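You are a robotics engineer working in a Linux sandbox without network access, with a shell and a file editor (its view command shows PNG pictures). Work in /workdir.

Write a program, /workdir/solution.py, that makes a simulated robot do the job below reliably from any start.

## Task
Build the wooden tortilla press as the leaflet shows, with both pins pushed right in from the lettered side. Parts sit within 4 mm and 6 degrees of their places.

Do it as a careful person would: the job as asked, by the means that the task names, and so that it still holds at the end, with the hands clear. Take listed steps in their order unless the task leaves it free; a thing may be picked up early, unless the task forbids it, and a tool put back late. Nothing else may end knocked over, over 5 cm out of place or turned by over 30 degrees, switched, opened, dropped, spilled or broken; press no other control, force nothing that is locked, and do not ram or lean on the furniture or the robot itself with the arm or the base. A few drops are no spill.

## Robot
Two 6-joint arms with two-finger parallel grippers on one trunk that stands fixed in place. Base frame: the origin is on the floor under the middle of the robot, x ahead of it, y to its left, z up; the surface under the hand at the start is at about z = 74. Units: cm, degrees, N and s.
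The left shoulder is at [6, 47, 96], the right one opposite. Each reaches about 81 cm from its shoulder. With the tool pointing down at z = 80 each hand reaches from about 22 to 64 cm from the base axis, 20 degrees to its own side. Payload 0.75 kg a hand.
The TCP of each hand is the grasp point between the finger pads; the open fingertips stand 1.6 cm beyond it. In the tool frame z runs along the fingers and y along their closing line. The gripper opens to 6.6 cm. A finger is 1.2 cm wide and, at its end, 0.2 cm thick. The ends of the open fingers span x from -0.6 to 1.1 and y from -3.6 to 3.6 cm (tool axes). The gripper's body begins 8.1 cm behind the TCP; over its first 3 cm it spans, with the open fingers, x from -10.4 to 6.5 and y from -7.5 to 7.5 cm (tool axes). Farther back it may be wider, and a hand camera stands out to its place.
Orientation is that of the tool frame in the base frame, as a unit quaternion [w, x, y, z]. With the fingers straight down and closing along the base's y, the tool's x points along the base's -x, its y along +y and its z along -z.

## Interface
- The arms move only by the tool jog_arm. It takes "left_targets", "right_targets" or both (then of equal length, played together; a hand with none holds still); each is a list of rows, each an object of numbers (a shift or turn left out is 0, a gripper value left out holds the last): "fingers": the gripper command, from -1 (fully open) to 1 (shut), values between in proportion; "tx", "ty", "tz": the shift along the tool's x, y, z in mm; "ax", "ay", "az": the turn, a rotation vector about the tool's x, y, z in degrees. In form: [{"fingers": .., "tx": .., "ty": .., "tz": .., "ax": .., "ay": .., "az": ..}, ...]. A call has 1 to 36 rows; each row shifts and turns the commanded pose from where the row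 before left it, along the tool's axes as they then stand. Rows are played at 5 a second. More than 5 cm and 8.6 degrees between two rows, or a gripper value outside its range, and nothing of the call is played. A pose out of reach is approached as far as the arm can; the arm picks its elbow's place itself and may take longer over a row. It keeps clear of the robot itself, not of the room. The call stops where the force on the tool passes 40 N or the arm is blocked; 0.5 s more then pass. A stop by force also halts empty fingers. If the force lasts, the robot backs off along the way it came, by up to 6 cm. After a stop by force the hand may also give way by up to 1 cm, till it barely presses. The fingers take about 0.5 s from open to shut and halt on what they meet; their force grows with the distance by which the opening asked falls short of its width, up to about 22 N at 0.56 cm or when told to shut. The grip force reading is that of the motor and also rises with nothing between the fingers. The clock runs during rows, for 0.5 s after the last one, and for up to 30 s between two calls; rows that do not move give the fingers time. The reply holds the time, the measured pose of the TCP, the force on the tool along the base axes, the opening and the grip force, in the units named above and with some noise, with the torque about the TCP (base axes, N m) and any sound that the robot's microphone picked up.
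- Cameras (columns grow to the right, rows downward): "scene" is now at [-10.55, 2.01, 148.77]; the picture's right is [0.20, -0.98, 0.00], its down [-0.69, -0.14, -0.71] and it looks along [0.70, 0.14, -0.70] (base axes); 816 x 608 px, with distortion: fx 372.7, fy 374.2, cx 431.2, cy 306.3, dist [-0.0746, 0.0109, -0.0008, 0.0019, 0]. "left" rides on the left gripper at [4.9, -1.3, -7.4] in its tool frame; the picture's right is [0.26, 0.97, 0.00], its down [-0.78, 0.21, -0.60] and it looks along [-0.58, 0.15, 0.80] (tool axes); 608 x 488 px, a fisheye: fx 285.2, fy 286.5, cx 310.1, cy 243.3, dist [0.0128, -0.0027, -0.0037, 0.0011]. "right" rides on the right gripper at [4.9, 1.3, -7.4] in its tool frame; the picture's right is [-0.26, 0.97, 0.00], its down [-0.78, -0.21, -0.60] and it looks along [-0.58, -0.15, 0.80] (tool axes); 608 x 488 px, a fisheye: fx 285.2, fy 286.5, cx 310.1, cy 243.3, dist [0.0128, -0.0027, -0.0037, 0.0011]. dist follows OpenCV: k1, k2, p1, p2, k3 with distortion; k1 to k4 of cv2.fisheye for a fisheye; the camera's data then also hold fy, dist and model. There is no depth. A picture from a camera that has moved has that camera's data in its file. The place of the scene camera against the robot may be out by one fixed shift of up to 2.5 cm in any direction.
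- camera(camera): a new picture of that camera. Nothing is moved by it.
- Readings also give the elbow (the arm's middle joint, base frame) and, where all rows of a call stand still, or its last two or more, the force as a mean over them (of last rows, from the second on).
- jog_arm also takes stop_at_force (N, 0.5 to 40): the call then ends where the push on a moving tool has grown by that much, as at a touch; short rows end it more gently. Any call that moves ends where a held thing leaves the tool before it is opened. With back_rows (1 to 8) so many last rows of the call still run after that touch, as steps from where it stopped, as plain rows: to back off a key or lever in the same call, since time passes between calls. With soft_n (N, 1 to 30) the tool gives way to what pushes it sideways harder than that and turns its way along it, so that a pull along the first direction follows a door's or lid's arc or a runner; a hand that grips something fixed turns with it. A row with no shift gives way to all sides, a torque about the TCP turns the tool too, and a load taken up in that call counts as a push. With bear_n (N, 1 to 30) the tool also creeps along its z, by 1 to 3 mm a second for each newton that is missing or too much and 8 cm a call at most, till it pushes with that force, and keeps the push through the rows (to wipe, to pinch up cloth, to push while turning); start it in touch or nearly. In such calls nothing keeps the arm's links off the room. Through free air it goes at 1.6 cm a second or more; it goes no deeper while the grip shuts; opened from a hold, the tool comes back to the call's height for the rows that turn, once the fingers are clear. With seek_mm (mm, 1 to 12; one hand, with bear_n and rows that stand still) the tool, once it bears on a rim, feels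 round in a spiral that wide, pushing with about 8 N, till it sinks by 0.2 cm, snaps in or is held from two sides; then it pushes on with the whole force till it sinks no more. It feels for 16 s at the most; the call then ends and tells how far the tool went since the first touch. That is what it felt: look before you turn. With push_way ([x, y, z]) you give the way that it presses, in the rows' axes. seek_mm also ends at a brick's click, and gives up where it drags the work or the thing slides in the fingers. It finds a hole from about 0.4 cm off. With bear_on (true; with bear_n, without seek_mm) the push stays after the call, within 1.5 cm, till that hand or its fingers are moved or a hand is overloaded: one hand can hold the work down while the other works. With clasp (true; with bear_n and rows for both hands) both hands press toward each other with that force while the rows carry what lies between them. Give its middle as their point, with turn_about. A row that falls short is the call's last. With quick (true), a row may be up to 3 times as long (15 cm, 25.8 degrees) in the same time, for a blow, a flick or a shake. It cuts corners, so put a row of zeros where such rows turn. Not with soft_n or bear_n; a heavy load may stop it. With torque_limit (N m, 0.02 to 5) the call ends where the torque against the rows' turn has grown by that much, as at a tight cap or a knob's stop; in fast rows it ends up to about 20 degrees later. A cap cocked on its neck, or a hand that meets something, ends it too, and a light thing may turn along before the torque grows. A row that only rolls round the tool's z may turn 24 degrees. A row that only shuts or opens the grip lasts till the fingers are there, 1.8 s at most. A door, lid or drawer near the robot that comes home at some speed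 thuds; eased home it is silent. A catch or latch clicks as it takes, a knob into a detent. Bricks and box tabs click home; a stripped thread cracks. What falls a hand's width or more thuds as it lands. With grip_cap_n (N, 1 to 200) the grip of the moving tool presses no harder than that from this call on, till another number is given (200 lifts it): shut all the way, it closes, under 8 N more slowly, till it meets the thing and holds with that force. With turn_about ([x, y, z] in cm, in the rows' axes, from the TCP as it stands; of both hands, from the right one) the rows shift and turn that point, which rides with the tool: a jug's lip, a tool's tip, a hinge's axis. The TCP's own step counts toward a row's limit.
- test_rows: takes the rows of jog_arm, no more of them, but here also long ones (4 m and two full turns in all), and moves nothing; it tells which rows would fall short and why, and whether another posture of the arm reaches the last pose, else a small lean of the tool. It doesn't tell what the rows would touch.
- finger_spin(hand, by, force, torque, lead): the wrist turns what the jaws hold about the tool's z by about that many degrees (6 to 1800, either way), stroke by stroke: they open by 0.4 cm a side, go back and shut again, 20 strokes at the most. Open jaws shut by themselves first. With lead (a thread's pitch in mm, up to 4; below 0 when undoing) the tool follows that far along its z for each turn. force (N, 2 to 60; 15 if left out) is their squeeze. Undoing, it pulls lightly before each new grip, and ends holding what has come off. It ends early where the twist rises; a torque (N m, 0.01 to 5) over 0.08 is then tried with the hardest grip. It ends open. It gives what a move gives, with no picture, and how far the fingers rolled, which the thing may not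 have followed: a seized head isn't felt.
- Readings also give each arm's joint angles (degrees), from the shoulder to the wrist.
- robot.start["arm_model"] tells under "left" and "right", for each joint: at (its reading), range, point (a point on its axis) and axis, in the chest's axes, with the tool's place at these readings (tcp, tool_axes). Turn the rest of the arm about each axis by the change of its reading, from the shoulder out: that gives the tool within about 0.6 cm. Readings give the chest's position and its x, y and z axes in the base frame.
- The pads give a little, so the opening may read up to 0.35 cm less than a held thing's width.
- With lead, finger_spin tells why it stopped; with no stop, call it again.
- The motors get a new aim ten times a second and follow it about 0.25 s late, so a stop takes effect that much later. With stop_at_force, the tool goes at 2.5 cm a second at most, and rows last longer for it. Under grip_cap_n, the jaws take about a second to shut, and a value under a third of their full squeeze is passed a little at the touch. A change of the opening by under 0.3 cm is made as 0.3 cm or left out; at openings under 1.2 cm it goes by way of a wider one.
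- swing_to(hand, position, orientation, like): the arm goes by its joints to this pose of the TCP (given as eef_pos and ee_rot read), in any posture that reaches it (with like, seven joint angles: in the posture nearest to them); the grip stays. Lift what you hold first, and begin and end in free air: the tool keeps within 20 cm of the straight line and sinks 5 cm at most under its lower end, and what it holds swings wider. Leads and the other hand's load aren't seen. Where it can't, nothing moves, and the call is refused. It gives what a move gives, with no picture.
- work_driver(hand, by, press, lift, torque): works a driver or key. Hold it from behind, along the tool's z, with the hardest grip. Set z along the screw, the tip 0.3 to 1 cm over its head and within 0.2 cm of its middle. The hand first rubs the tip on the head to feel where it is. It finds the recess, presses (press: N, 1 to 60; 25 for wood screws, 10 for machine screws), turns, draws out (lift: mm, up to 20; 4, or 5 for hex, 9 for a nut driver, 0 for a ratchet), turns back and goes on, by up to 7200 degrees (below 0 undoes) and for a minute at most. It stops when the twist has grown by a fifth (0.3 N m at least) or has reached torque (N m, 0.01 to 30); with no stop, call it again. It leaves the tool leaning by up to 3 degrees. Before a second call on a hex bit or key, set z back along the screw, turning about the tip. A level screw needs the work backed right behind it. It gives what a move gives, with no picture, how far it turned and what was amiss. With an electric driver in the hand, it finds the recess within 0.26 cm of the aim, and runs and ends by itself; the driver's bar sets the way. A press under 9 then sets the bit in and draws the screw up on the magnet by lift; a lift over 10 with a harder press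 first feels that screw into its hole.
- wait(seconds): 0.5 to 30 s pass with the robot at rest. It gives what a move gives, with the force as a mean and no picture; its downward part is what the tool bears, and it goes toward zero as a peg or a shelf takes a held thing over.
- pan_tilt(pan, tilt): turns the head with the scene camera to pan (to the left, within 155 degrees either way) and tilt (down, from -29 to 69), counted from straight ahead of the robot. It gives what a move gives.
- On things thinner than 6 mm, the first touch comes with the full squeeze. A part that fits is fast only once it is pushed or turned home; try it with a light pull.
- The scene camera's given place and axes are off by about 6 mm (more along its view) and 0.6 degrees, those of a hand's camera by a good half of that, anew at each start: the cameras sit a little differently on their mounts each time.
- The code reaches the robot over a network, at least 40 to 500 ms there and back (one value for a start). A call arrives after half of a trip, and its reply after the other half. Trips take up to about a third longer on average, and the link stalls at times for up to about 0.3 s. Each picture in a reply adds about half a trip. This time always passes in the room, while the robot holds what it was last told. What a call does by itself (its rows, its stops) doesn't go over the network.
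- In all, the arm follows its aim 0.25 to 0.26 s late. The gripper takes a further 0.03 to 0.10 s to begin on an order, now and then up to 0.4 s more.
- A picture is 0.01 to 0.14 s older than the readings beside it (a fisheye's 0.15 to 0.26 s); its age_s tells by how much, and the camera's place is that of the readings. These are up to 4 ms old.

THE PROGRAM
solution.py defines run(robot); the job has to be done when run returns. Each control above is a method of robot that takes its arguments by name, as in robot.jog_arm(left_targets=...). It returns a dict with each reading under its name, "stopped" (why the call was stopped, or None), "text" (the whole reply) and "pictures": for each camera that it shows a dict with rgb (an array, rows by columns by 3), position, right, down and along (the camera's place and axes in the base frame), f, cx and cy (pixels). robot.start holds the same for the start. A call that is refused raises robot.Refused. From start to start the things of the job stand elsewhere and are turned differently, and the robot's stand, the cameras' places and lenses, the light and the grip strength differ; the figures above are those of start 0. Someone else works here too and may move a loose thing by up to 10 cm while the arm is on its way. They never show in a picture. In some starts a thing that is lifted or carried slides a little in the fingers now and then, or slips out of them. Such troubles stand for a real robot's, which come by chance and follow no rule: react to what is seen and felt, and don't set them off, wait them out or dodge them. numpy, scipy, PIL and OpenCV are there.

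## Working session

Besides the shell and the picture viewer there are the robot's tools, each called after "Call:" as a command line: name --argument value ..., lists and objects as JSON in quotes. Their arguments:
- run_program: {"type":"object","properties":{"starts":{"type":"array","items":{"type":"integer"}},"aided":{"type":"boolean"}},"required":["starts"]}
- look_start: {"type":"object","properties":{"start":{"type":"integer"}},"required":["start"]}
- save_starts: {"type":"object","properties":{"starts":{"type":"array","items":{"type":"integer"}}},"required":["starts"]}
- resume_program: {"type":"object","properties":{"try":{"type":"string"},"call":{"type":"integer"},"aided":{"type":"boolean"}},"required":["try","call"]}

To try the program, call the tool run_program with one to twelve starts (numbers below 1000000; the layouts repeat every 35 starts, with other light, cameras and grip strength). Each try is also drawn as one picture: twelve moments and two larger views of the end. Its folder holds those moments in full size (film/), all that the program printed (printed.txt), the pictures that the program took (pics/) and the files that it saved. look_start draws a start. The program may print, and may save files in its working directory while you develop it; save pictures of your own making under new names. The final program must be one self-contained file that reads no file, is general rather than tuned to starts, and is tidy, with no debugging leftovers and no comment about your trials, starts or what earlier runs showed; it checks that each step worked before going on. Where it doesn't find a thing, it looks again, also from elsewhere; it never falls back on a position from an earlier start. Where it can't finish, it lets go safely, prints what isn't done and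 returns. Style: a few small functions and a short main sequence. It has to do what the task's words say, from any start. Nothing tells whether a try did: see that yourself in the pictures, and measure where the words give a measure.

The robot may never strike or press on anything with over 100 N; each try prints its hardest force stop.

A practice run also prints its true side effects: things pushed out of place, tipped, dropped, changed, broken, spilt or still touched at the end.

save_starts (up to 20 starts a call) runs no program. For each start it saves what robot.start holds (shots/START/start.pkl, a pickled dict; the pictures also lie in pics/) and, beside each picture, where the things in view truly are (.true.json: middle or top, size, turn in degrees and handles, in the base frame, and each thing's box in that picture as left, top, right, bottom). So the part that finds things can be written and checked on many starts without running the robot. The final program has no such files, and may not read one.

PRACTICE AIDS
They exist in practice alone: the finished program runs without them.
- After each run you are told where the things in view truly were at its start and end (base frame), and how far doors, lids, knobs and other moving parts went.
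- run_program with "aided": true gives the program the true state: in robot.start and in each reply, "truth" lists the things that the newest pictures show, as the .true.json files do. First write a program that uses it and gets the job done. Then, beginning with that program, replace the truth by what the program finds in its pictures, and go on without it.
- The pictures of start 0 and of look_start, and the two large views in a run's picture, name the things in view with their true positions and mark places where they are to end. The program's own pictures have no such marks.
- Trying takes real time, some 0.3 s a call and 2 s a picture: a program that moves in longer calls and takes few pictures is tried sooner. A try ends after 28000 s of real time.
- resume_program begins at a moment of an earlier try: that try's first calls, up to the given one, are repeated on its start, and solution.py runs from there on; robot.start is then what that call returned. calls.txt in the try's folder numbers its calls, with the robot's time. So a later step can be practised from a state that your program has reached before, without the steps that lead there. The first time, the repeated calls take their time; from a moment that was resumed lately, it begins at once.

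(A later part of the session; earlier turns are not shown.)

```bash
cd /workdir && cat src/f_plan.py
```

```text
# ---------------------------------------------------------------- choosing hands, grasps and places

LEANS = range(-70, 71, 5)


def grasps(centres, yaws, leans=LEANS):
    """Tool poses on a thing that put the pads at a centre: every centre with every yaw and lean."""
    centre, yaw, lean = grid(range(len(centres)), yaws, leans).T
    return pose(np.array(centres)[centre]) @ about("z", yaw) @ about("y", lean) @ DOWN @ pose((-0.4, 0, 0))


LIFTS = {
    "short post": grasps([(0, 0, 6.2)], [0, 90]),
    "tall post": grasps([(0, 0, 9.0)], [0, 90]),
    "plate": grasps([(-0.7, 0, 4.3)], [0, 180]),
    "lever": grasps([(1.9, 0, 2.0)], [0, 180]),
    "pin": grasps([(-1.1, 0, 0.7)], [0, 180]),
}
RAISES = {kind: np.vstack([about("z", side) @ grasps([(0.8, 0, SHAPES[kind].top - 1.5)], [yaw], [lean * sign])
                           for lean in (50, 40, 60, 75, 90, 105, 120) for side in (0, 90)
                           for yaw, sign in ((0, 1), (180, -1))]) for kind in ("short post", "tall post")}
POKES = {"short post": (0, 0, 2.3), "tall post": (0, 0, 2.3), "plate": (4, 0, 3.7), "lever": (-4.5, 0, 1.3),
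         "pin": (-0.7, 0, 0)}
DRAGS = {
    "base": grasps([(x, 0, 3.2) for x in (-10.6, 10.6)], [0, 180], range(-45, 46, 15)),
    "plate": grasps([(x, 0, 4.3) for x in (-7, -1, 4)], [0, 180], range(-60, 61, 20)),
    "lever": grasps([(x, 0, 2.0) for x in (-4, 3, 10)], [0, 180], range(-60, 61, 20)),
}
ALIKE = {"short post": about("z", [0, 180]), "tall post": about("z", [0, 180]), "plate": about("z", [0]),
         "lever": about("z", [0]), "pin": about("x", range(-45, 46, 15))}
HAND_OVER = {"short post": 3, "tall post": 3, "plate": np.inf, "lever": 5, "pin": 2}


def width_in(grasp, kind):
    """How wide a thing is between the fingers."""
    if kind.endswith("post"):
        return 2.2 if abs(grasp[1, 1]) > 0.7 else 3.2
    return 2.2 if kind == "pin" else 3.9


def crowding(poses, points, reliefs):
    """A cost for bringing points near to things, which is infinite where they touch."""
    return sum(np.where(relief.gap(poses, points) < 0.1, cost, 0) for relief, cost in zip(reliefs, (np.inf, 0.5)))


def effort(arm, tools, mass=0.0, reliefs=(), opening=OPEN):
    """The cost of having the tool at these poses; infinite where it can't be done."""
    slant = 1 + tools[..., 2, 2]
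    cost = strain(arm.joints(tools), mass) + 3 * slant ** 2 + 0.5 * slant
    cost[np.isfinite(cost)] += crowding(tools[np.isfinite(cost)], hand_points(opening), reliefs)
    return cost


class Seat:
    """A place in the press: the part's pose in the base's frame, the way out, and where it must meet an opening."""

    def __init__(self, name, kind, side, at, out, gates, meets, before):
        self.name, self.kind, self.side, self.at, self.gates = name, kind, side, at, gates
        self.meets, self.part, self.pushes_left = [before[i] for i in meets], None, 0
        self.out = np.array(out, float)
        self.outside, self.deepest = pose(np.outer([gates[0] + 1.6, (gates[-1] - 1.5) * (kind == "pin")], out))
        self.tools = at @ ALIKE[kind][:, None] @ LIFTS[kind]
        stand = on_table(50, 0, 0)
        relief = Relief([put(stand @ s.at, piece) for s in before for piece in SHAPES[s.kind].pieces], 0.25)
        clear = relief.gap(stand @ self.deepest @ self.tools, hand_points(width_in(LIFTS[kind][0], kind) + 1)) > 0.1
        if "post" in kind:
            clear &= abs((put(self.tools, [(4.9, 0, -7.4)])[..., 0, :] - at[:3, 3]) @ self.out) > 3
        behind = {"plate": (1, 0, 0), "lever": (-1, 0, 0)}.get(kind, out)
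        self.cost = np.where(clear, 1 - unit(np.cross(self.tools[..., :3, 1], (0, 0, -1))) @ behind, np.inf)

    def place_cost(self, arm, site, some=np.s_[:, :], reliefs=()):
        """The cost of each way of putting the part in, with the base at the site."""
        return self.cost[some] + sum(effort(arm, site @ shift @ self.tools[some], MASS[self.kind], reliefs)
                                     for shift in (self.deepest, self.outside))

    def offset(self, point):
        """How far a point of the part is from its place, in the base's axes."""
        return (put(inv(self.part.carrier.pose()) @ self.part.pose(), [point]) - put(self.at, [point]))[0]

    def expect(self, offset, doubt):
        """Takes the part to be so far from its place; the farther out it is, the more play it has."""
        base, play = self.part.carrier, np.multiply(PLAY[self.kind], 1 + min(norm(offset), 3))
        self.part.settle(base.pose() @ pose(offset) @ self.at, play + np.r_[doubt, 0, 0, 0], base)

    def fault(self):
        """How far the part is from its place, as a share of the 0.4 cm and 6 degrees that are allowed."""
        T = inv(self.part.carrier.pose()) @ self.part.pose()
        axes = abs((T[:3, :3] * self.at[:3, :3]).sum(0))[:1 if self.kind == "pin" else 3]
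        return max(norm(self.offset(self.part.shape.middle)) / 0.4, np.degrees(np.arccos(min(*axes, 1))) / 6)

    def wants_push(self):
        """Whether a post or pin stands out, or a bar lies out of line; a small fault is not pursued for ever."""
        shift = self.offset(self.part.shape.middle)
        off = norm(shift[:2]) - 0.05 if self.kind in DRAGS else shift @ self.out + 0.08 * (self.kind == "pin")
        return off > 0.2 and (self.pushes_left > 0 or self.fault() > 2)

    def run_in(self):
        """The room that the part needs on its way in, in the base's frame."""
        corners = put(self.at, SHAPES[self.kind].corners)
        return np.vstack([corners, put(self.outside, corners)])


def make_seats():
    """The leaflet's steps; the pins come from the lettered side, which is the base's -y."""
    posts = [(f"{kind} {n}", kind, -end, pose((9.8 * end, y, 1.2)), (end, 0, 0), [3.8], [])
             for kind, end in (("short post", -1), ("tall post", 1)) for n, y in ((1, 3.15), (2, -3.15))]
    pins = [(f"pin {n}", "pin", -1, pose((x, -4.25, z), (0, 0, 90)), (0, -1, 0), [9.3, 7], meets)
            for n, x, z, meets in ((1, -9.8, 6.5, [1, 4, 0]), (2, 9.8, 9.3, [3, 6, 2]))]
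    plate = "plate", "plate", 1, pose((0, 0, 2.8)), (0, 0, 1), [8.5, 5.7, 3.5], [0, 1, 2, 3]
    lever = "lever", "lever", -1, pose((-1.55, 0, 8.0)), (0, 0, 1), [3.3], [2, 3]
    seats = []
    for step in *posts, plate, pins[0], lever, pins[1]:
        seats.append(Seat(*step, seats))
    return seats


def pick_cost(world, arm, thing, poses, holds, reliefs=None):
    """The cost of lifting a thing at these poses, for each of its alike poses and each hold."""
    tools = poses[..., None, None, :, :] @ ALIKE[thing.kind][:, None] @ holds
    opening, reliefs = width_in(LIFTS[thing.kind][-1], thing.kind) + 2, reliefs or world.reliefs(thing)
    return sum(effort(arm, shift @ tools, MASS[thing.kind], reliefs, opening) for shift in pose([(0, 0, 0), (0, 0, 4)]))


def choose(world, thing, seat):
    """The cheapest way to bring a thing to a seat: cost, arm, grasp, and the tool's last pose on the base."""
    ways, fixed = [], world.fixed_reliefs(thing)
    for arm in world.arms:
        pick = pick_cost(world, arm, thing, thing.pose(), LIFTS[thing.kind])
        place = seat.place_cost(arm, world.base.pose(), reliefs=fixed)
        hold = (pick.min(0) + place.min(0)).argmin()
        grasp = ALIKE[thing.kind][pick[:, hold].argmin()] @ LIFTS[thing.kind][hold]
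        ways.append((pick[:, hold].min() + place[:, hold].min(), arm, grasp, seat.tools[place[:, hold].argmin(), hold]))
    return min(ways, key=lambda way: way[0])


def readiness(world, thing, poses):
    """For each pose of a part, the cost of bringing it to its seat; out of reach, it grows with the distance."""
    seat = next(s for s in world.seats if s.kind == thing.kind and s.part is None)
    cost, fixed = np.full(len(poses), 20.0), world.fixed_reliefs(thing)
    for arm in world.arms:
        place = seat.place_cost(arm, world.site, reliefs=fixed).min(0)
        good = np.flatnonzero(place < place.min() + 1)
        if len(good):
            some = good[np.linspace(0, len(good) - 1, min(len(good), 8)).round().astype(int)]
            direct = (pick_cost(world, arm, thing, poses, LIFTS[thing.kind][some]).min(1) + place[some]).min(1)
            later = 6 + place.min() + 0.08 * norm(poses[:, :2, 3] - (45, 40 * arm.side), axis=1)
            cost = np.min([cost, direct, later], 0)
    return cost


def hemmed_in(world, thing):
    """Whether the press, once it stands, would make it hard for both hands to lift a pin or post."""
    press = [put(world.site @ shift @ seat.at, piece) for shift in pose(grid([-1, 1], [-1, 1], [0.5]))
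             for seat in world.seats if seat.kind != "pin" for piece in SHAPES[seat.kind].pieces]
    reliefs = [Relief(press + pieces_of(t for t in world.known() if t is not thing), 0.25)]
    return all(pick_cost(world, arm, thing, thing.pose(), LIFTS[thing.kind], reliefs).min() > 5 for arm in world.arms)


def site_cost(world, poses):
    """For each pose of the base, the cost of the steps that remain; its lettered side had best face the robot."""
    seats, fixed = [seat for seat in world.seats if seat.part is None], world.fixed_reliefs()
    cost = np.max([crowding(poses, seat.run_in(), fixed) for seat in seats], 0) + 3 * (1 - poses[:, 0, 1])
    for seat in sorted(seats, key=lambda s: s.kind != "plate"):
        ok, usable = np.isfinite(cost), (seat.cost < 1.5) & (np.arange(seat.cost.shape[1]) % len(LEANS) % 2 == 0)
        costs = []
        for arm in world.arms:
            ways = seat.place_cost(arm, poses[ok, None], usable, fixed[:seat.kind == "pin"])
            for pin in world.loose("pin")[:seat.kind == "pin"]:
                picks = pick_cost(world, arm, pin, pin.pose(), LIFTS["pin"]).min(0)
                ways += picks[np.nonzero(usable)[1]].clip(0, min(picks.min() + 1.5, 5))
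            detour = 0 if arm.side == seat.side else HAND_OVER[seat.kind] * poses[ok, 0, 3] / 40
            costs.append(ways.min(1, initial=np.inf) + detour)
        cost[ok] += np.minimum(*costs) * (0.5 if "post" in seat.kind else 1)
    return cost


def footprint(thing):
    """Points a little above the table that cover what the thing stands on."""
    low, high = thing.shape.corners.min(0), thing.shape.corners.max(0)
    return grid(*(np.linspace(a, b, int((b - a) / 2.5) + 2) for a, b in zip(low[:2], high[:2])), [0.5])


def spots_round(thing):
    """A grid of shifts and turns of a thing on the table, with its present pose in the middle."""
    T, shifts = thing.pose(), np.arange(-28, 29, 2)
    steps = grid(shifts, shifts, np.arange(-195, 196, 15))
    return on_table(*(steps + (T[0, 3], T[1, 3], heading(T))).T).reshape(29, 29, 27, 4, 4)


def covers(poses, points, pieces, margin):
    return Relief(pieces, margin).gap(poses, points) < 0


def stands_safely(world, thing, poses):
    """Whether a thing's middle part is well inside the table's edges."""
    points = put(poses, 0.4 * footprint(thing))[..., :2]
    return ((points > world.table[0] + 2.5) & (points < world.table[1] - 2.5)).all((-1, -2))


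def rest_cost(world, thing, poses, keep_out):
    """The cost of leaving a thing at each of these poses."""
    points, hard = footprint(thing), pieces_of(world.obstacles(thing))
    ok = stands_safely(world, thing, poses) & ~covers(poses, points, hard, 1) & ~covers(poses, points, keep_out, 2)
    cost = np.full(ok.shape, np.inf)
    cost[ok] = site_cost(world, poses[ok]) if thing is world.base else readiness(world, thing, poses[ok])
    cost[ok] += 0.5 * covers(poses[ok], points, hard, 3)
    return cost + (0 if thing is world.base else covers(poses, points, world.work_room(2.5), 0.5))


STEP_COST = 0.03 * norm(grid(*[[-1, 0, 1]] * 3) * (1, 1, 1.5), axis=1).reshape(3, 3, 3)


def spread(total, cost):
    """The least costs of reaching each node of a grid, from initial costs and the cost of passing a node."""
    for _ in range(80):
        before, total = total, np.minimum(total, grey_erosion(total, structure=-STEP_COST, mode="nearest") + cost)
        if (total == before).all():
            break
    return total


def trace_back(total, node):
    route, padded = [node], np.pad(total, 1, constant_values=np.inf)
    while total[node] > 0:
        near = padded[tuple(slice(i, i + 3) for i in node)] + np.where(STEP_COST > 0, STEP_COST, np.inf)
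        node = tuple(np.add(node, np.unravel_index(near.argmin(), near.shape)) - 1)
        route.append(node)
    return route[::-1]


def passing_cost(world, thing, spots):
    """The cost of sliding a thing through each pose; lighter parts can be cleared away first."""
    points, hard = footprint(thing), world.obstacles(thing)
    cost = np.where(stands_safely(world, thing, spots), 0.0, 3)
    cost += 4 * covers(spots, points, pieces_of(hard), 0.25) + 0.5 * covers(spots, points, pieces_of(hard), 1.5)
    for other in world.loose():
        if other is not thing and other not in hard:
            cost += (0.05 if "post" in other.kind else 0.25) * covers(spots, points, other.pieces(), 1.5)
    return cost


def cost_to_go(rest, passing, left, right):
    """For each spot, the least cost of staying or of being dragged on; the arms take turns where both can hold."""
    for holding in left, right, left:
        rest = np.minimum(rest, 0.7 + 0.3 * holding + spread(rest + 0.1 * holding, passing + 0.03 * holding))
    return rest


def plan_drag(world, thing, keep_out):
    """The next drag toward the best spot for a thing: arm, grasp and route. Empty if no drag is worth while."""
    spots, here, holds = spots_round(thing), (14, 14, 13), DRAGS[thing.kind]
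    rest, passing = rest_cost(world, thing, spots, keep_out), passing_cost(world, thing, spots)
    safe = np.maximum(rest, uniform_filter(np.minimum(rest, rest.min() + 2), 3))
    dbg.log("plan", thing.kind, "here", rest[here], "best", rest.min())  #D
    if rest[here] < safe.min() + 1:
        return ()
    hard = [world.relief(0.5, *(t for t in world.loose() if t not in world.obstacles(thing)))]
    holdings = np.array([[effort(arm, spots @ hold, 0, hard, 5.5) for hold in holds] for arm in world.arms])
    onward, start, best = cost_to_go(safe, passing, *holdings.min(1)), np.full(rest.shape, np.inf), (np.inf,)
    dbg.log("  onward", onward[here])  #D
    if rest[here] <= onward[here] + 0.3:
        return ()
    start[here], crowded = 0, crowding(thing.pose() @ holds, hand_points(5.5), world.reliefs(thing)).clip(0, 3)
    for arm, holding in zip(world.arms, holdings):
        first = holding[(..., *here)] + crowded
        for i in np.argsort(first)[:min(8, np.isfinite(first).sum())]:
            spin = np.where(np.isfinite(holding[i]), arm.joints(spots @ holds[i])[..., 5], 0)
            total = spread(start, np.where(morphological_gradient(spin, 3) > 200, np.inf, passing + 0.03 * holding[i]))
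            total_on = np.where(onward < onward[here] - 0.15, total + onward + 0.3 * first[i], np.inf)
            if total_on.min() < best[0]:
                end = np.unravel_index(total_on.argmin(), total.shape)
                best = total_on.min(), arm, holds[i], np.array([spots[node] for node in trace_back(total, end)])
    if thing is world.base:
        world.site = spots[np.unravel_index((safe + spread(start, passing)).argmin(), rest.shape)]
    return best[1:]


def ways_to_lift(world, thing):
    """The handiest grasps on a small part, with cost and arm; if need be, a standing post is taken a little askew."""
    if thing.carrier:
        return [(0, thing.carrier, inv(thing.pose()) @ thing.carrier.pose())]
    holds, ways = (RAISES if thing.fallen() else LIFTS)[thing.kind], []
    for turns in ([0], [-20, 20])[:1 + ("post" in thing.kind and not thing.fallen())]:
        turned = (about("z", turns)[:, None] @ holds).reshape(-1, 4, 4)
        every = (ALIKE[thing.kind][:, None] @ turned).reshape(-1, 4, 4)
        for arm in world.arms:
            costs = pick_cost(world, arm, thing, thing.pose(), turned).ravel()
            ways += [(costs[i], arm, every[i]) for i in np.argsort(costs)[:14] if np.isfinite(costs[i])]
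        if ways:
            break
    return ways


def squaring(grasp):
    """The turn that brings a face of the thing square to the fingers: they turn a post so, and a pin is round."""
    closing = grasp[:3, 1]
    face = np.eye(3)[abs(closing[:2]).argmax()]
    axis = np.cross(face * np.sign(face @ closing), closing)
    return pose(turn=unit(axis) * np.degrees(np.arcsin(norm(axis))))


def lying_cost(world, post, poses):
    """For each pose of a fallen post, the cost of standing it up from there later on."""
    picks = np.min([pick_cost(world, arm, post, poses, RAISES[post.kind][:4]) for arm in world.arms], (0, 2, 3))
    free = world.relief(3, post).gap(poses, grid([0], [0], np.linspace(0, post.shape.top, 5))) > 0
    return np.where(free & stands_safely(world, post, poses @ pose(post.shape.middle)), 13 + picks, np.inf)


def plan_hop(world, thing, keep_out=()):
    """The best way to lift a small part to another spot: cost, arm, grasp and that spot."""
    places = spots_round(thing)[::2, ::2, 1:-2:2].reshape(-1, 4, 4)
    spots = places @ RESTS[thing.kind][thing.kind == "pin"]
    rest = rest_cost(world, thing, spots, [*keep_out, *pieces_of(t for t in world.loose() if t is not thing)])
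    if thing.fallen() and not thing.carrier:
        turned = places @ inv(flat(thing.pose())) @ thing.pose()
        spots, rest = np.vstack([spots, turned]), np.r_[rest, lying_cost(world, thing, turned)]
    rest += 0.01 * norm(spots[:, :3, 3] - thing.pose()[:3, 3], axis=1)
    best, reliefs = (np.inf, None, None, None), world.reliefs(thing)
    for pick, arm, grasp in ways_to_lift(world, thing):
        cost = rest + 0.5 * pick + effort(arm, spots @ inv(squaring(grasp)) @ grasp, MASS[thing.kind], reliefs, 4.5)
        if cost.min() < best[0]:
            best = cost.min(), arm, grasp, spots[cost.argmin()]
    return best


def vantage(arm, points, azimuth, busy=()):
    """A tool pose from which the camera sees these points, clear of the other hand at its busy poses."""
    turn, height, distance, aside = grid(np.arange(0, 360, 15), [20, 35, 50], [21, 26, 32], [20, 32]).T
    eyes = pose(points.mean(0)) @ about("z", turn + 180) @ about("y", height) @ pose(np.outer(distance, (-1, 0, 0)))
    tools = eyes @ about("y", aside - 90) @ DOWN @ pose(-arm.mount[:3, 3])
    joints, other = arm.joints(tools), arm.other()
    cost = strain(joints) + 1 - np.cos(np.radians(turn - azimuth)) + 0.05 * distance + 0.01 * abs(height - 35)
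    cost[arm.world.relief(2).gap(tools, hand_points(OPEN)) < 2] = np.inf
    solids = [(t.shape, t.pose()) for t in arm.world.known()] + [s for T in busy for s in other.solids(T)]
    taken, best = other.outside(other.joints(np.array([other.pose(), *busy]))), np.flatnonzero(np.isfinite(cost))
    for i in best:
        hidden = [shape.hides((inv(T) @ eyes[i])[:3, 3], put(inv(T), points)) for shape, T in solids]
        gap = clearance(arm.outside(joints[i]), taken)
        cost[i] += 4 * np.any(hidden, 0).mean() + (np.inf if gap < 3.5 else 0.1 * max(8 - gap, 0))
    for i in best[np.argsort(cost[best])]:
        if np.isfinite(cost[i]) and arm.route(tools[i])[1] > 3:
            return tools[i]
    return None


def fingertips(points, ways, leans, rolls=(0,), spins=(0,)):
    """Tool poses that put the ends of the shut fingers at these points, leaning along the ways and rolled about them."""
    lean, roll, spin = grid(leans, rolls, spins).T
    slants = about("x", roll) @ about("y", -lean) @ about("z", spin) @ DOWN @ pose((-0.4, 0, -1.58))
    return ((pose(points) @ about("z", bearing(ways)))[..., None, :, :] @ slants).reshape(-1, 4, 4)


def cheapest_shove(world, thing, strokes):
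    """Of each arm's first and last tool poses for shoving a thing: the best arm, first and last, if any."""
    best, reliefs = (np.inf,), world.reliefs(thing)
    for arm, (first, last) in zip(world.arms, strokes):
        cost = effort(arm, first, 0, reliefs, 0) + effort(arm, last, 0, reliefs, 0)
        if cost.min() < best[0]:
            best = cost.min(), arm, first[cost.argmin()], last[cost.argmin()]
    return best[1:]


def plan_rake(world, thing):
    """How to hook shut fingers over the far edge of a bar that is out of reach, and pull it nearer."""
    top, ends = (5.2, (-9, 4)) if thing.kind == "plate" else (2.4, (-11, 11))
    points = put(thing.pose(), grid(np.linspace(*ends, 12), [0], [top - 1.1]))
    across, strokes = thing.pose()[:3, 1], []
    for arm in world.arms:
        outward = unit((points - (6, 47 * arm.side, 0)) * (1, 1, 0))
        tips = points + 3.2 * np.sign(outward @ across)[:, None] * across
        strokes.append([fingertips(tips - pull * outward, outward, np.r_[25:50:5] - pull) for pull in (0, 7)])
    return cheapest_shove(world, thing, strokes)


def plan_nudge(world, thing):
    """How to shove a thing into the open; a lever is pushed across its top, which topples it from its side."""
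    T, (close, wide) = thing.pose(), (world.relief(margin, thing) for margin in (0, 3))
    points, middle = put(T, thing.shape.points), put(T, [thing.shape.middle])[0]
    ways = about("z", range(0, 360, 20))[:, :3, 0]
    paths = pose(np.multiply.outer([2, 4, 6, 8], ways))
    blocked = close.gap(paths, points).min(0) < min(close.gap(np.eye(4), points), 0) - 0.6
    cost = (wide.height(put(paths, points)) > TABLE).mean((0, 2)) + 3 * blocked
    cost += 0.01 * cdist((middle + 8 * ways)[:, :2], [(40, 30), (40, -30)]).min(1)
    cost += 3 * ~stands_safely(world, thing, paths[-1] @ T) + abs(ways @ T[:3, 0]) * (thing.kind == "lever")
    for way in ways[np.argsort(cost)[:(cost < 3).sum()]]:
        aside = abs(np.cross(points - middle, way)[:, 2]).clip(0.4)
        tip = points[(points @ (way - (0, 0, 0.2)) + 3 * aside).argmin()] - 1.5 * way
        tip[2] = max(tip[2] - 0.8, close.height(tip) + 0.6)
        stroke = [fingertips(tip + far * way, way, [0, 15, 30], [-25, 0, 25], [0, 180]) for far in (0, 9)]
        if plan := cheapest_shove(world, thing, [stroke] * 2):
            return plan
    return ()


def after_poke(seat):
    """The offset that is left after one push, which is kept short in case that the part jams."""
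    ahead = seat.offset(POKES[seat.kind]) @ seat.out
    return seat.out * ahead / 2 * (ahead > 3.8)


def plan_poke(world, seat):
    """How to push a part toward home with shut fingers: a post or pin along its way in, a bar back into line."""
    point, base = np.array(POKES[seat.kind]), world.base.pose()
    offset, way, beyond = seat.offset(point), -seat.out, 0.2 if seat.kind == "pin" else 0.5
    if seat.kind in DRAGS:
        axis = abs(seat.offset(seat.part.shape.middle)[:2]).argmax()
        way, beyond = -np.sign(offset[axis]) * np.eye(3)[axis], 0.05
    depth = 0.05 * seat.part.shape.inside(point - np.outer(np.arange(0, 20, 0.05), way @ seat.at[:3, :3])).sum()
    face = put(seat.at, [point])[0] - (depth + 0.4) * way
    ends = face + offset - 0.8 * way, face + after_poke(seat) + beyond * way
    leans = [12, 20, 30, 40]["post" in seat.kind:]
    stroke = [base @ fingertips(end, way, leans, [-25, 0, 25], [0, 180]) for end in ends]
    return cheapest_shove(world, seat.part, [stroke] * 2)
```

```bash
cd /workdir && sed -n 1,300p src/g_job.py
```

```text
# ---------------------------------------------------------------- looking

def check(view, thing, enough=0.7):
    """Measures a thing on the table; it is lost if it isn't near its place. If it showed faintly, less will do next."""
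    world, doubts = view.world, [lying(0.1, 0.4), lying(1, 4), lying(1, 40)][:2 + ("post" in thing.kind)]
    doubts += [ANYHOW] * thing.dropped
    shows = view.measure(thing, *doubts, enough=min(enough, 0.57) if thing.faint else enough)
    thing.lost, thing.faint = not shows or mistaken(view, thing, thing.pose()), not shows and thing.misses == 0
    if thing is world.base and not thing.lost:
        world.lettered = np.clip(world.lettered + lettering(view), -1.5, 1.5)


def see(view, thing, enough=0.7):
    if thing.carrier:
        return see_press([view])
    check(view, thing, enough)
    if thing.lost:
        raise Trouble(f"the {thing.kind} is not where it was")


def see_held(view, arm):
    """Measures the load in the hand; False if it should show well but doesn't."""
    doubts = (0.04, 0.02, 0.04, 0.2, 0.5, 0.2), (0.5, 0.1, 0.5, 2, 8, 2)
    in_view = view.edges_seen(arm.load).mean() > 0.4
    return view.measure(arm.load, *doubts[:1 + in_view], enough=0.62) or not in_view


def see_press(views):
    """Measures the base and the parts in it, beginning with what shows best; gives those that it saw."""
    base, seen = views[0].world.base, []
    shifts, slide = (lying(0.07, 0.3), lying(1, 4), lying(3, 12)), (0, 1.5, 0, 0, 0, 0)
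    sights = [(view.edges_seen(t).sum(), view, t) for view in views for t in (base, *view.world.seated())]
    sights.sort(key=lambda sight: -sight[0])
    for edges, view, thing in sights:
        doubts = () if seen else shifts[:3 if edges > 80 else 1]
        if edges > 25 and (view.measure(thing, *doubts, enough=0.65, moved=base)
                           or thing.kind == "pin" and view.measure(thing, slide, enough=0.75)):
            seen.append(thing)
    if not seen and sights[0][0] > 80:
        base.lost = True
        raise Trouble("the base is not where it was")
    return seen


def go_and_see(arm, points, azimuth, busy=()):
    """Takes the camera to where it sees these points, if there is such a place."""
    T = vantage(arm, points, azimuth, busy)
    dbg.log("vantage", arm.name, T if T is None else six(T @ DOWN))  #D
    if T is not None:
        arm.grip(OPEN)
        arm.travel(T)
    return T is not None


def views_round(world, points, azimuths):
    """Views of some points on the base, from each hand in turn."""
    for arm in world.arms:
        arm.other().park()
        for azimuth in azimuths:
            if go_and_see(arm, put(world.base.pose(), points), azimuth * arm.side):
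                yield arm.look()


def views_of_table(world):
    """Views from the head, then from the hands."""
    yield world.look(0)
    for arm, azimuth in itertools.product(world.arms, (180, 90)):
        for y in 10, 35:
            if go_and_see(arm, grid([32, 52], arm.side * (y + np.array([-10, 10])), [TABLE + 9]), arm.side * azimuth):
                yield arm.look()
        arm.park()
    yield from map(world.look, (25, -25))


def take_stock(view, enough):
    """Checks the things on the table that are in view, and searches for those that are lost."""
    world = view.world
    for thing in world.known():
        if thing.carrier is None and thing.kind != "leaflet" and view.edges_seen(thing).mean() > 0.45:
            check(view, thing, 0.65)
    for thing in world.things:
        if thing.lost:
            for other in world.known():
                view.picture.blank(other.shape, inv(view.eye()) @ other.pose())
            find(view, thing, enough)


def survey(world):
    """Makes sure where all things are."""
    for enough in 0.8, 0.65:
        for view in views_of_table(world):
            take_stock(view, enough)
            if not any(thing.lost for thing in world.things):
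                return
    raise Trouble("can't find: " + ", ".join(thing.kind for thing in world.things if thing.lost))


def seek_stray(world, seat):
    """Searches the table for a part that keeps failing to show in its seat; if it is there, the seat is empty."""
    stray, seat.part.misses = Thing(world.belief, seat.kind), 0
    stray.drop(seat.part.pose())
    world.things.append(stray)
    try:
        survey(world)
    finally:
        world.things.remove(stray if stray.lost else seat.part)
        seat.part = seat.part if stray.lost else None


def get_bearings(world):
    """Each hand looks at the base from three sides, which tells the errors of its arm and the lettered side."""
    for view in views_round(world, grid([-11, 0, 11], [-8.7, 8.7], [1.5, 3]), (180, 130, 70)):
        see(view, world.base)
        for thing in world.known():
            if thing.kind not in ("base", "leaflet") and view.edges_seen(thing).mean() > 0.7:
                check(view, thing)
    world.site = world.base.pose()


def inspect(world):
    """Measures anew how all the parts sit in the press."""
    for part in world.seated():
        part.loosen(PLAY[part.kind])
    for view in views_round(world, grid([-12, 12], [-6.7, 4.5], [4, 9]), (170, 100)):
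        see_press([view])
    world.inspected = True
    dbg.inspected(world)  #D


# ---------------------------------------------------------------- handling

def take_hold(arm, thing, grasp):
    width, planned = width_in(grasp, thing.kind), thing.pose()
    arm.other().park()
    arm.grip(OPEN)
    arm.travel(raised(planned @ grasp, 6))
    see(arm.look(), thing)
    change = six(inv(planned) @ thing.pose())
    if norm(change[:3]) > 1.5 or norm(change[3:]) > 12:
        raise Trouble(f"the {thing.kind} lies otherwise than it seemed")
    arm.slide(raised(thing.pose() @ grasp, 3.5))
    see(arm.look(), thing, 0.62)
    arm.grip(width + (1.4 if thing.kind == "base" else 2))
    arm.reach(raised(thing.pose() @ grasp, 3.2), 0.2)
    arm.reach(thing.pose() @ grasp, 0.15, tries=3)
    arm.grip(0)
    dbg.log("gripped", thing.kind, arm.opening, width)  #D
    if not width - 0.5 < arm.opening < width + 0.3:
        raise Trouble(f"the fingers missed the {thing.kind}")


def pick(arm, thing, grasp):
    take_hold(arm, thing, grasp)
    arm.origin = thing.pose() @ squaring(grasp)
    thing.settle(arm.origin, (0.2, 0.15, 0.2, 1, 2, 1.5), arm, (0, 0, 0))
    arm.bear(thing)
    arm.slide(raised(arm.pose(), 3.5), speed=1.2)
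    if not see_held(arm.look(), arm):
        raise Trouble(f"the {thing.kind} is not in the hand as it should be")


def release(arm):
    arm.grip(min(arm.opening + 1.2, OPEN))
    arm.slide(raised(arm.pose(), 4.5), speed=1.2)


def let_go(arm, T, doubt, carrier=None):
    """Stops bearing and pushing, opens and withdraws; the thing is expected to stay at T."""
    arm.load.settle(T, doubt, carrier)
    arm.bear(None)
    arm.slide(arm.pose(), free=False)
    release(arm)


def carry_to(arm, T):
    """The tool pose that puts the held thing at T."""
    return T @ inv(arm.load.pose()) @ arm.pose()


def set_down(arm, spot):
    thing = arm.load
    arm.travel(carry_to(arm, raised(spot, 2.5)))
    see_held(arm.look(), arm)
    arm.reach(carry_to(arm, raised(spot, 1)), 0.2)
    arm.slide(carry_to(arm, raised(spot, -0.2)), speed=0.4, free=False)
    let_go(arm, spot, lying(0.3, 2))
    check(arm.look(), thing)


def hop(world, thing, keep_out=(), limit=np.inf):
    """Lifts a small part to a better spot, if there is one that costs less than the limit."""
    cost, arm, grasp, spot = plan_hop(world, thing, keep_out)
    if cost < limit:
        dbg.log("hop", thing.kind, arm.name, cost, limit, thing.pose()[:2, 3], spot[:2, 3], six(grasp @ DOWN))  #D
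        pick(arm, thing, grasp)
        set_down(arm, spot)
    elif limit == np.inf:
        nudge(world, thing)
        raise Trouble(f"the {thing.kind} could not be lifted where it lay")
    return cost < limit


def haul(arm, thing, grasp, poses):
    """Slides a thing that the hand holds through these poses; False if it doesn't follow."""
    arm.slide(*raised(poses @ grasp, 0.15), free=False)
    thing.settle(flat(arm.pose() @ inv(grasp)), lying(0.4, 4), pivot=(*arm.pose()[:2, 3], TABLE))
    see(arm.look(), thing, 0.6)
    slip = six(inv(thing.pose() @ grasp) @ arm.pose())
    dbg.log("  slip", slip, six(inv(poses[-1]) @ thing.pose()))  #D
    return norm(slip[:3]) < 1.5 and norm(slip[3:]) < 12


def drag(arm, thing, grasp, route):
    """Slides a thing along a route, a stretch at a time, and at last by as much as it lags behind."""
    take_hold(arm, thing, grasp)
    steps = six(inv(route[:-1]) @ route[1:])
    route = np.vstack([route[1:-1] @ pose6((steps[1:] - steps[:-1]) / 4), route[-1:]])
    if all(haul(arm, thing, grasp, route[start:start + 4]) for start in range(0, len(route), 4)):
        haul(arm, thing, grasp, route[-1:] @ inv(thing.pose()) @ route[-1])
    arm.slide(thing.pose() @ grasp, free=False)
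    release(arm)
    thing.settle(flat(thing.pose()), lying(0.5, 2))
    see(arm.look(), thing)
    dbg.log("  dragged", six(inv(route[-1]) @ thing.pose()))  #D


def shove(thing, arm, first, last, rise=0.0):
    """Pushes a thing with shut fingers, in short rising taps so that it can right itself in between."""
    reference = thing.carrier or thing
    before = reference.pose()
    arm.other().park()
    arm.grip(OPEN)
    arm.travel(raised(first, 5))
    see(arm.look(), thing)
    arm.grip(0)
    first, last = reference.pose() @ inv(before) @ np.array([first, last])
    arm.reach(raised(first, 2), 0.2)
    arm.reach(first, 0.15, tries=2, free=False)
    taps, back = between(first, last), pose(0.7 * unit((first - last)[:3, 3]) - (0, 0, rise))
    for start, end in zip([first, *back @ taps], taps):
        arm.slide(start, end, speed=0.5, free=False)
        dbg.tapped(arm, end, thing)  #D
    arm.slide(back @ last, raised(back @ last, 5), free=False)
    arm.grip(OPEN)


def rake(world, thing):
    """Pulls the plate or the lever nearer, if it can't be gripped where it lies."""
    plan = thing.kind in DRAGS and plan_rake(world, thing)
    if not plan:
        raise Trouble(f"the {thing.kind} is out of reach")
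    arm, first, last = plan
    dbg.log("rake", thing.kind)  #D
    shove(thing, arm, first, last)
    thing.settle(pose(0.4 * (last - first)[:3, 3]) @ thing.pose(), lying(2, 15))
    see(arm.look(), thing)


def nudge(world, thing):
    """Shoves a thing into the open if it can; either way, the thing is then searched for anew."""
    if plan := plan_nudge(world, thing):
        dbg.log("nudge", thing.kind, plan[0].name, plan[1][:3, 3], plan[2][:3, 3])  #D
        shove(thing, *plan, rise=0.5 * (thing.kind == "lever"))
        thing.drop(pose(0.7 * (plan[2] - plan[1])[:3, 3]) @ thing.pose())
    else:
        thing.lost, thing.misses = True, 100


def make_room(world, room, *without):
    """Moves one of the lighter parts that stand in these clouds of points; False if none does."""
    for thing in sorted(world.loose(), key=lambda t: world.RANK[t.kind]):
        top = TABLE + thing.shape.top + 1.5
        low = [points[points[:, 2] < top] for points in room if points[:, 2].min() < top]
        movable = thing not in without and thing not in world.obstacles(without[0])
        if movable and covers(thing.pose(), footprint(thing), low, 1.25):
            return (relocate if thing.slides() else hop)(world, thing, low)
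    return False


def relocate(world, thing, keep_out=()):
    """Makes one move toward the spot that suits a big part best; False if no drag helps."""
    plan = plan_drag(world, thing, keep_out)
    if not plan:
        return False
    arm, grasp, route = plan
    if not make_room(world, [*put(route, thing.shape.corners), *put(route @ grasp, hand_points(5))], thing):
        dbg.log("drag", thing.kind, arm.name, six(grasp @ DOWN), *[np.r_[T[:2, 3], heading(T)] for T in route[[0, -1]]], len(route))  #D
        drag(arm, thing, grasp, route)
    return True


def withdraw(world):
    """Puts back what a hand still holds and parks both hands, the idle one first."""
    for arm in sorted(world.arms, key=lambda a: (a.load is not None, a.time)):
        if arm.holds():
            spot = plan_hop(world, arm.load)[3] if "post" in arm.load.kind or arm.load.dropped else None
            set_down(arm, arm.origin if spot is None else spot)
        if arm.load:
```

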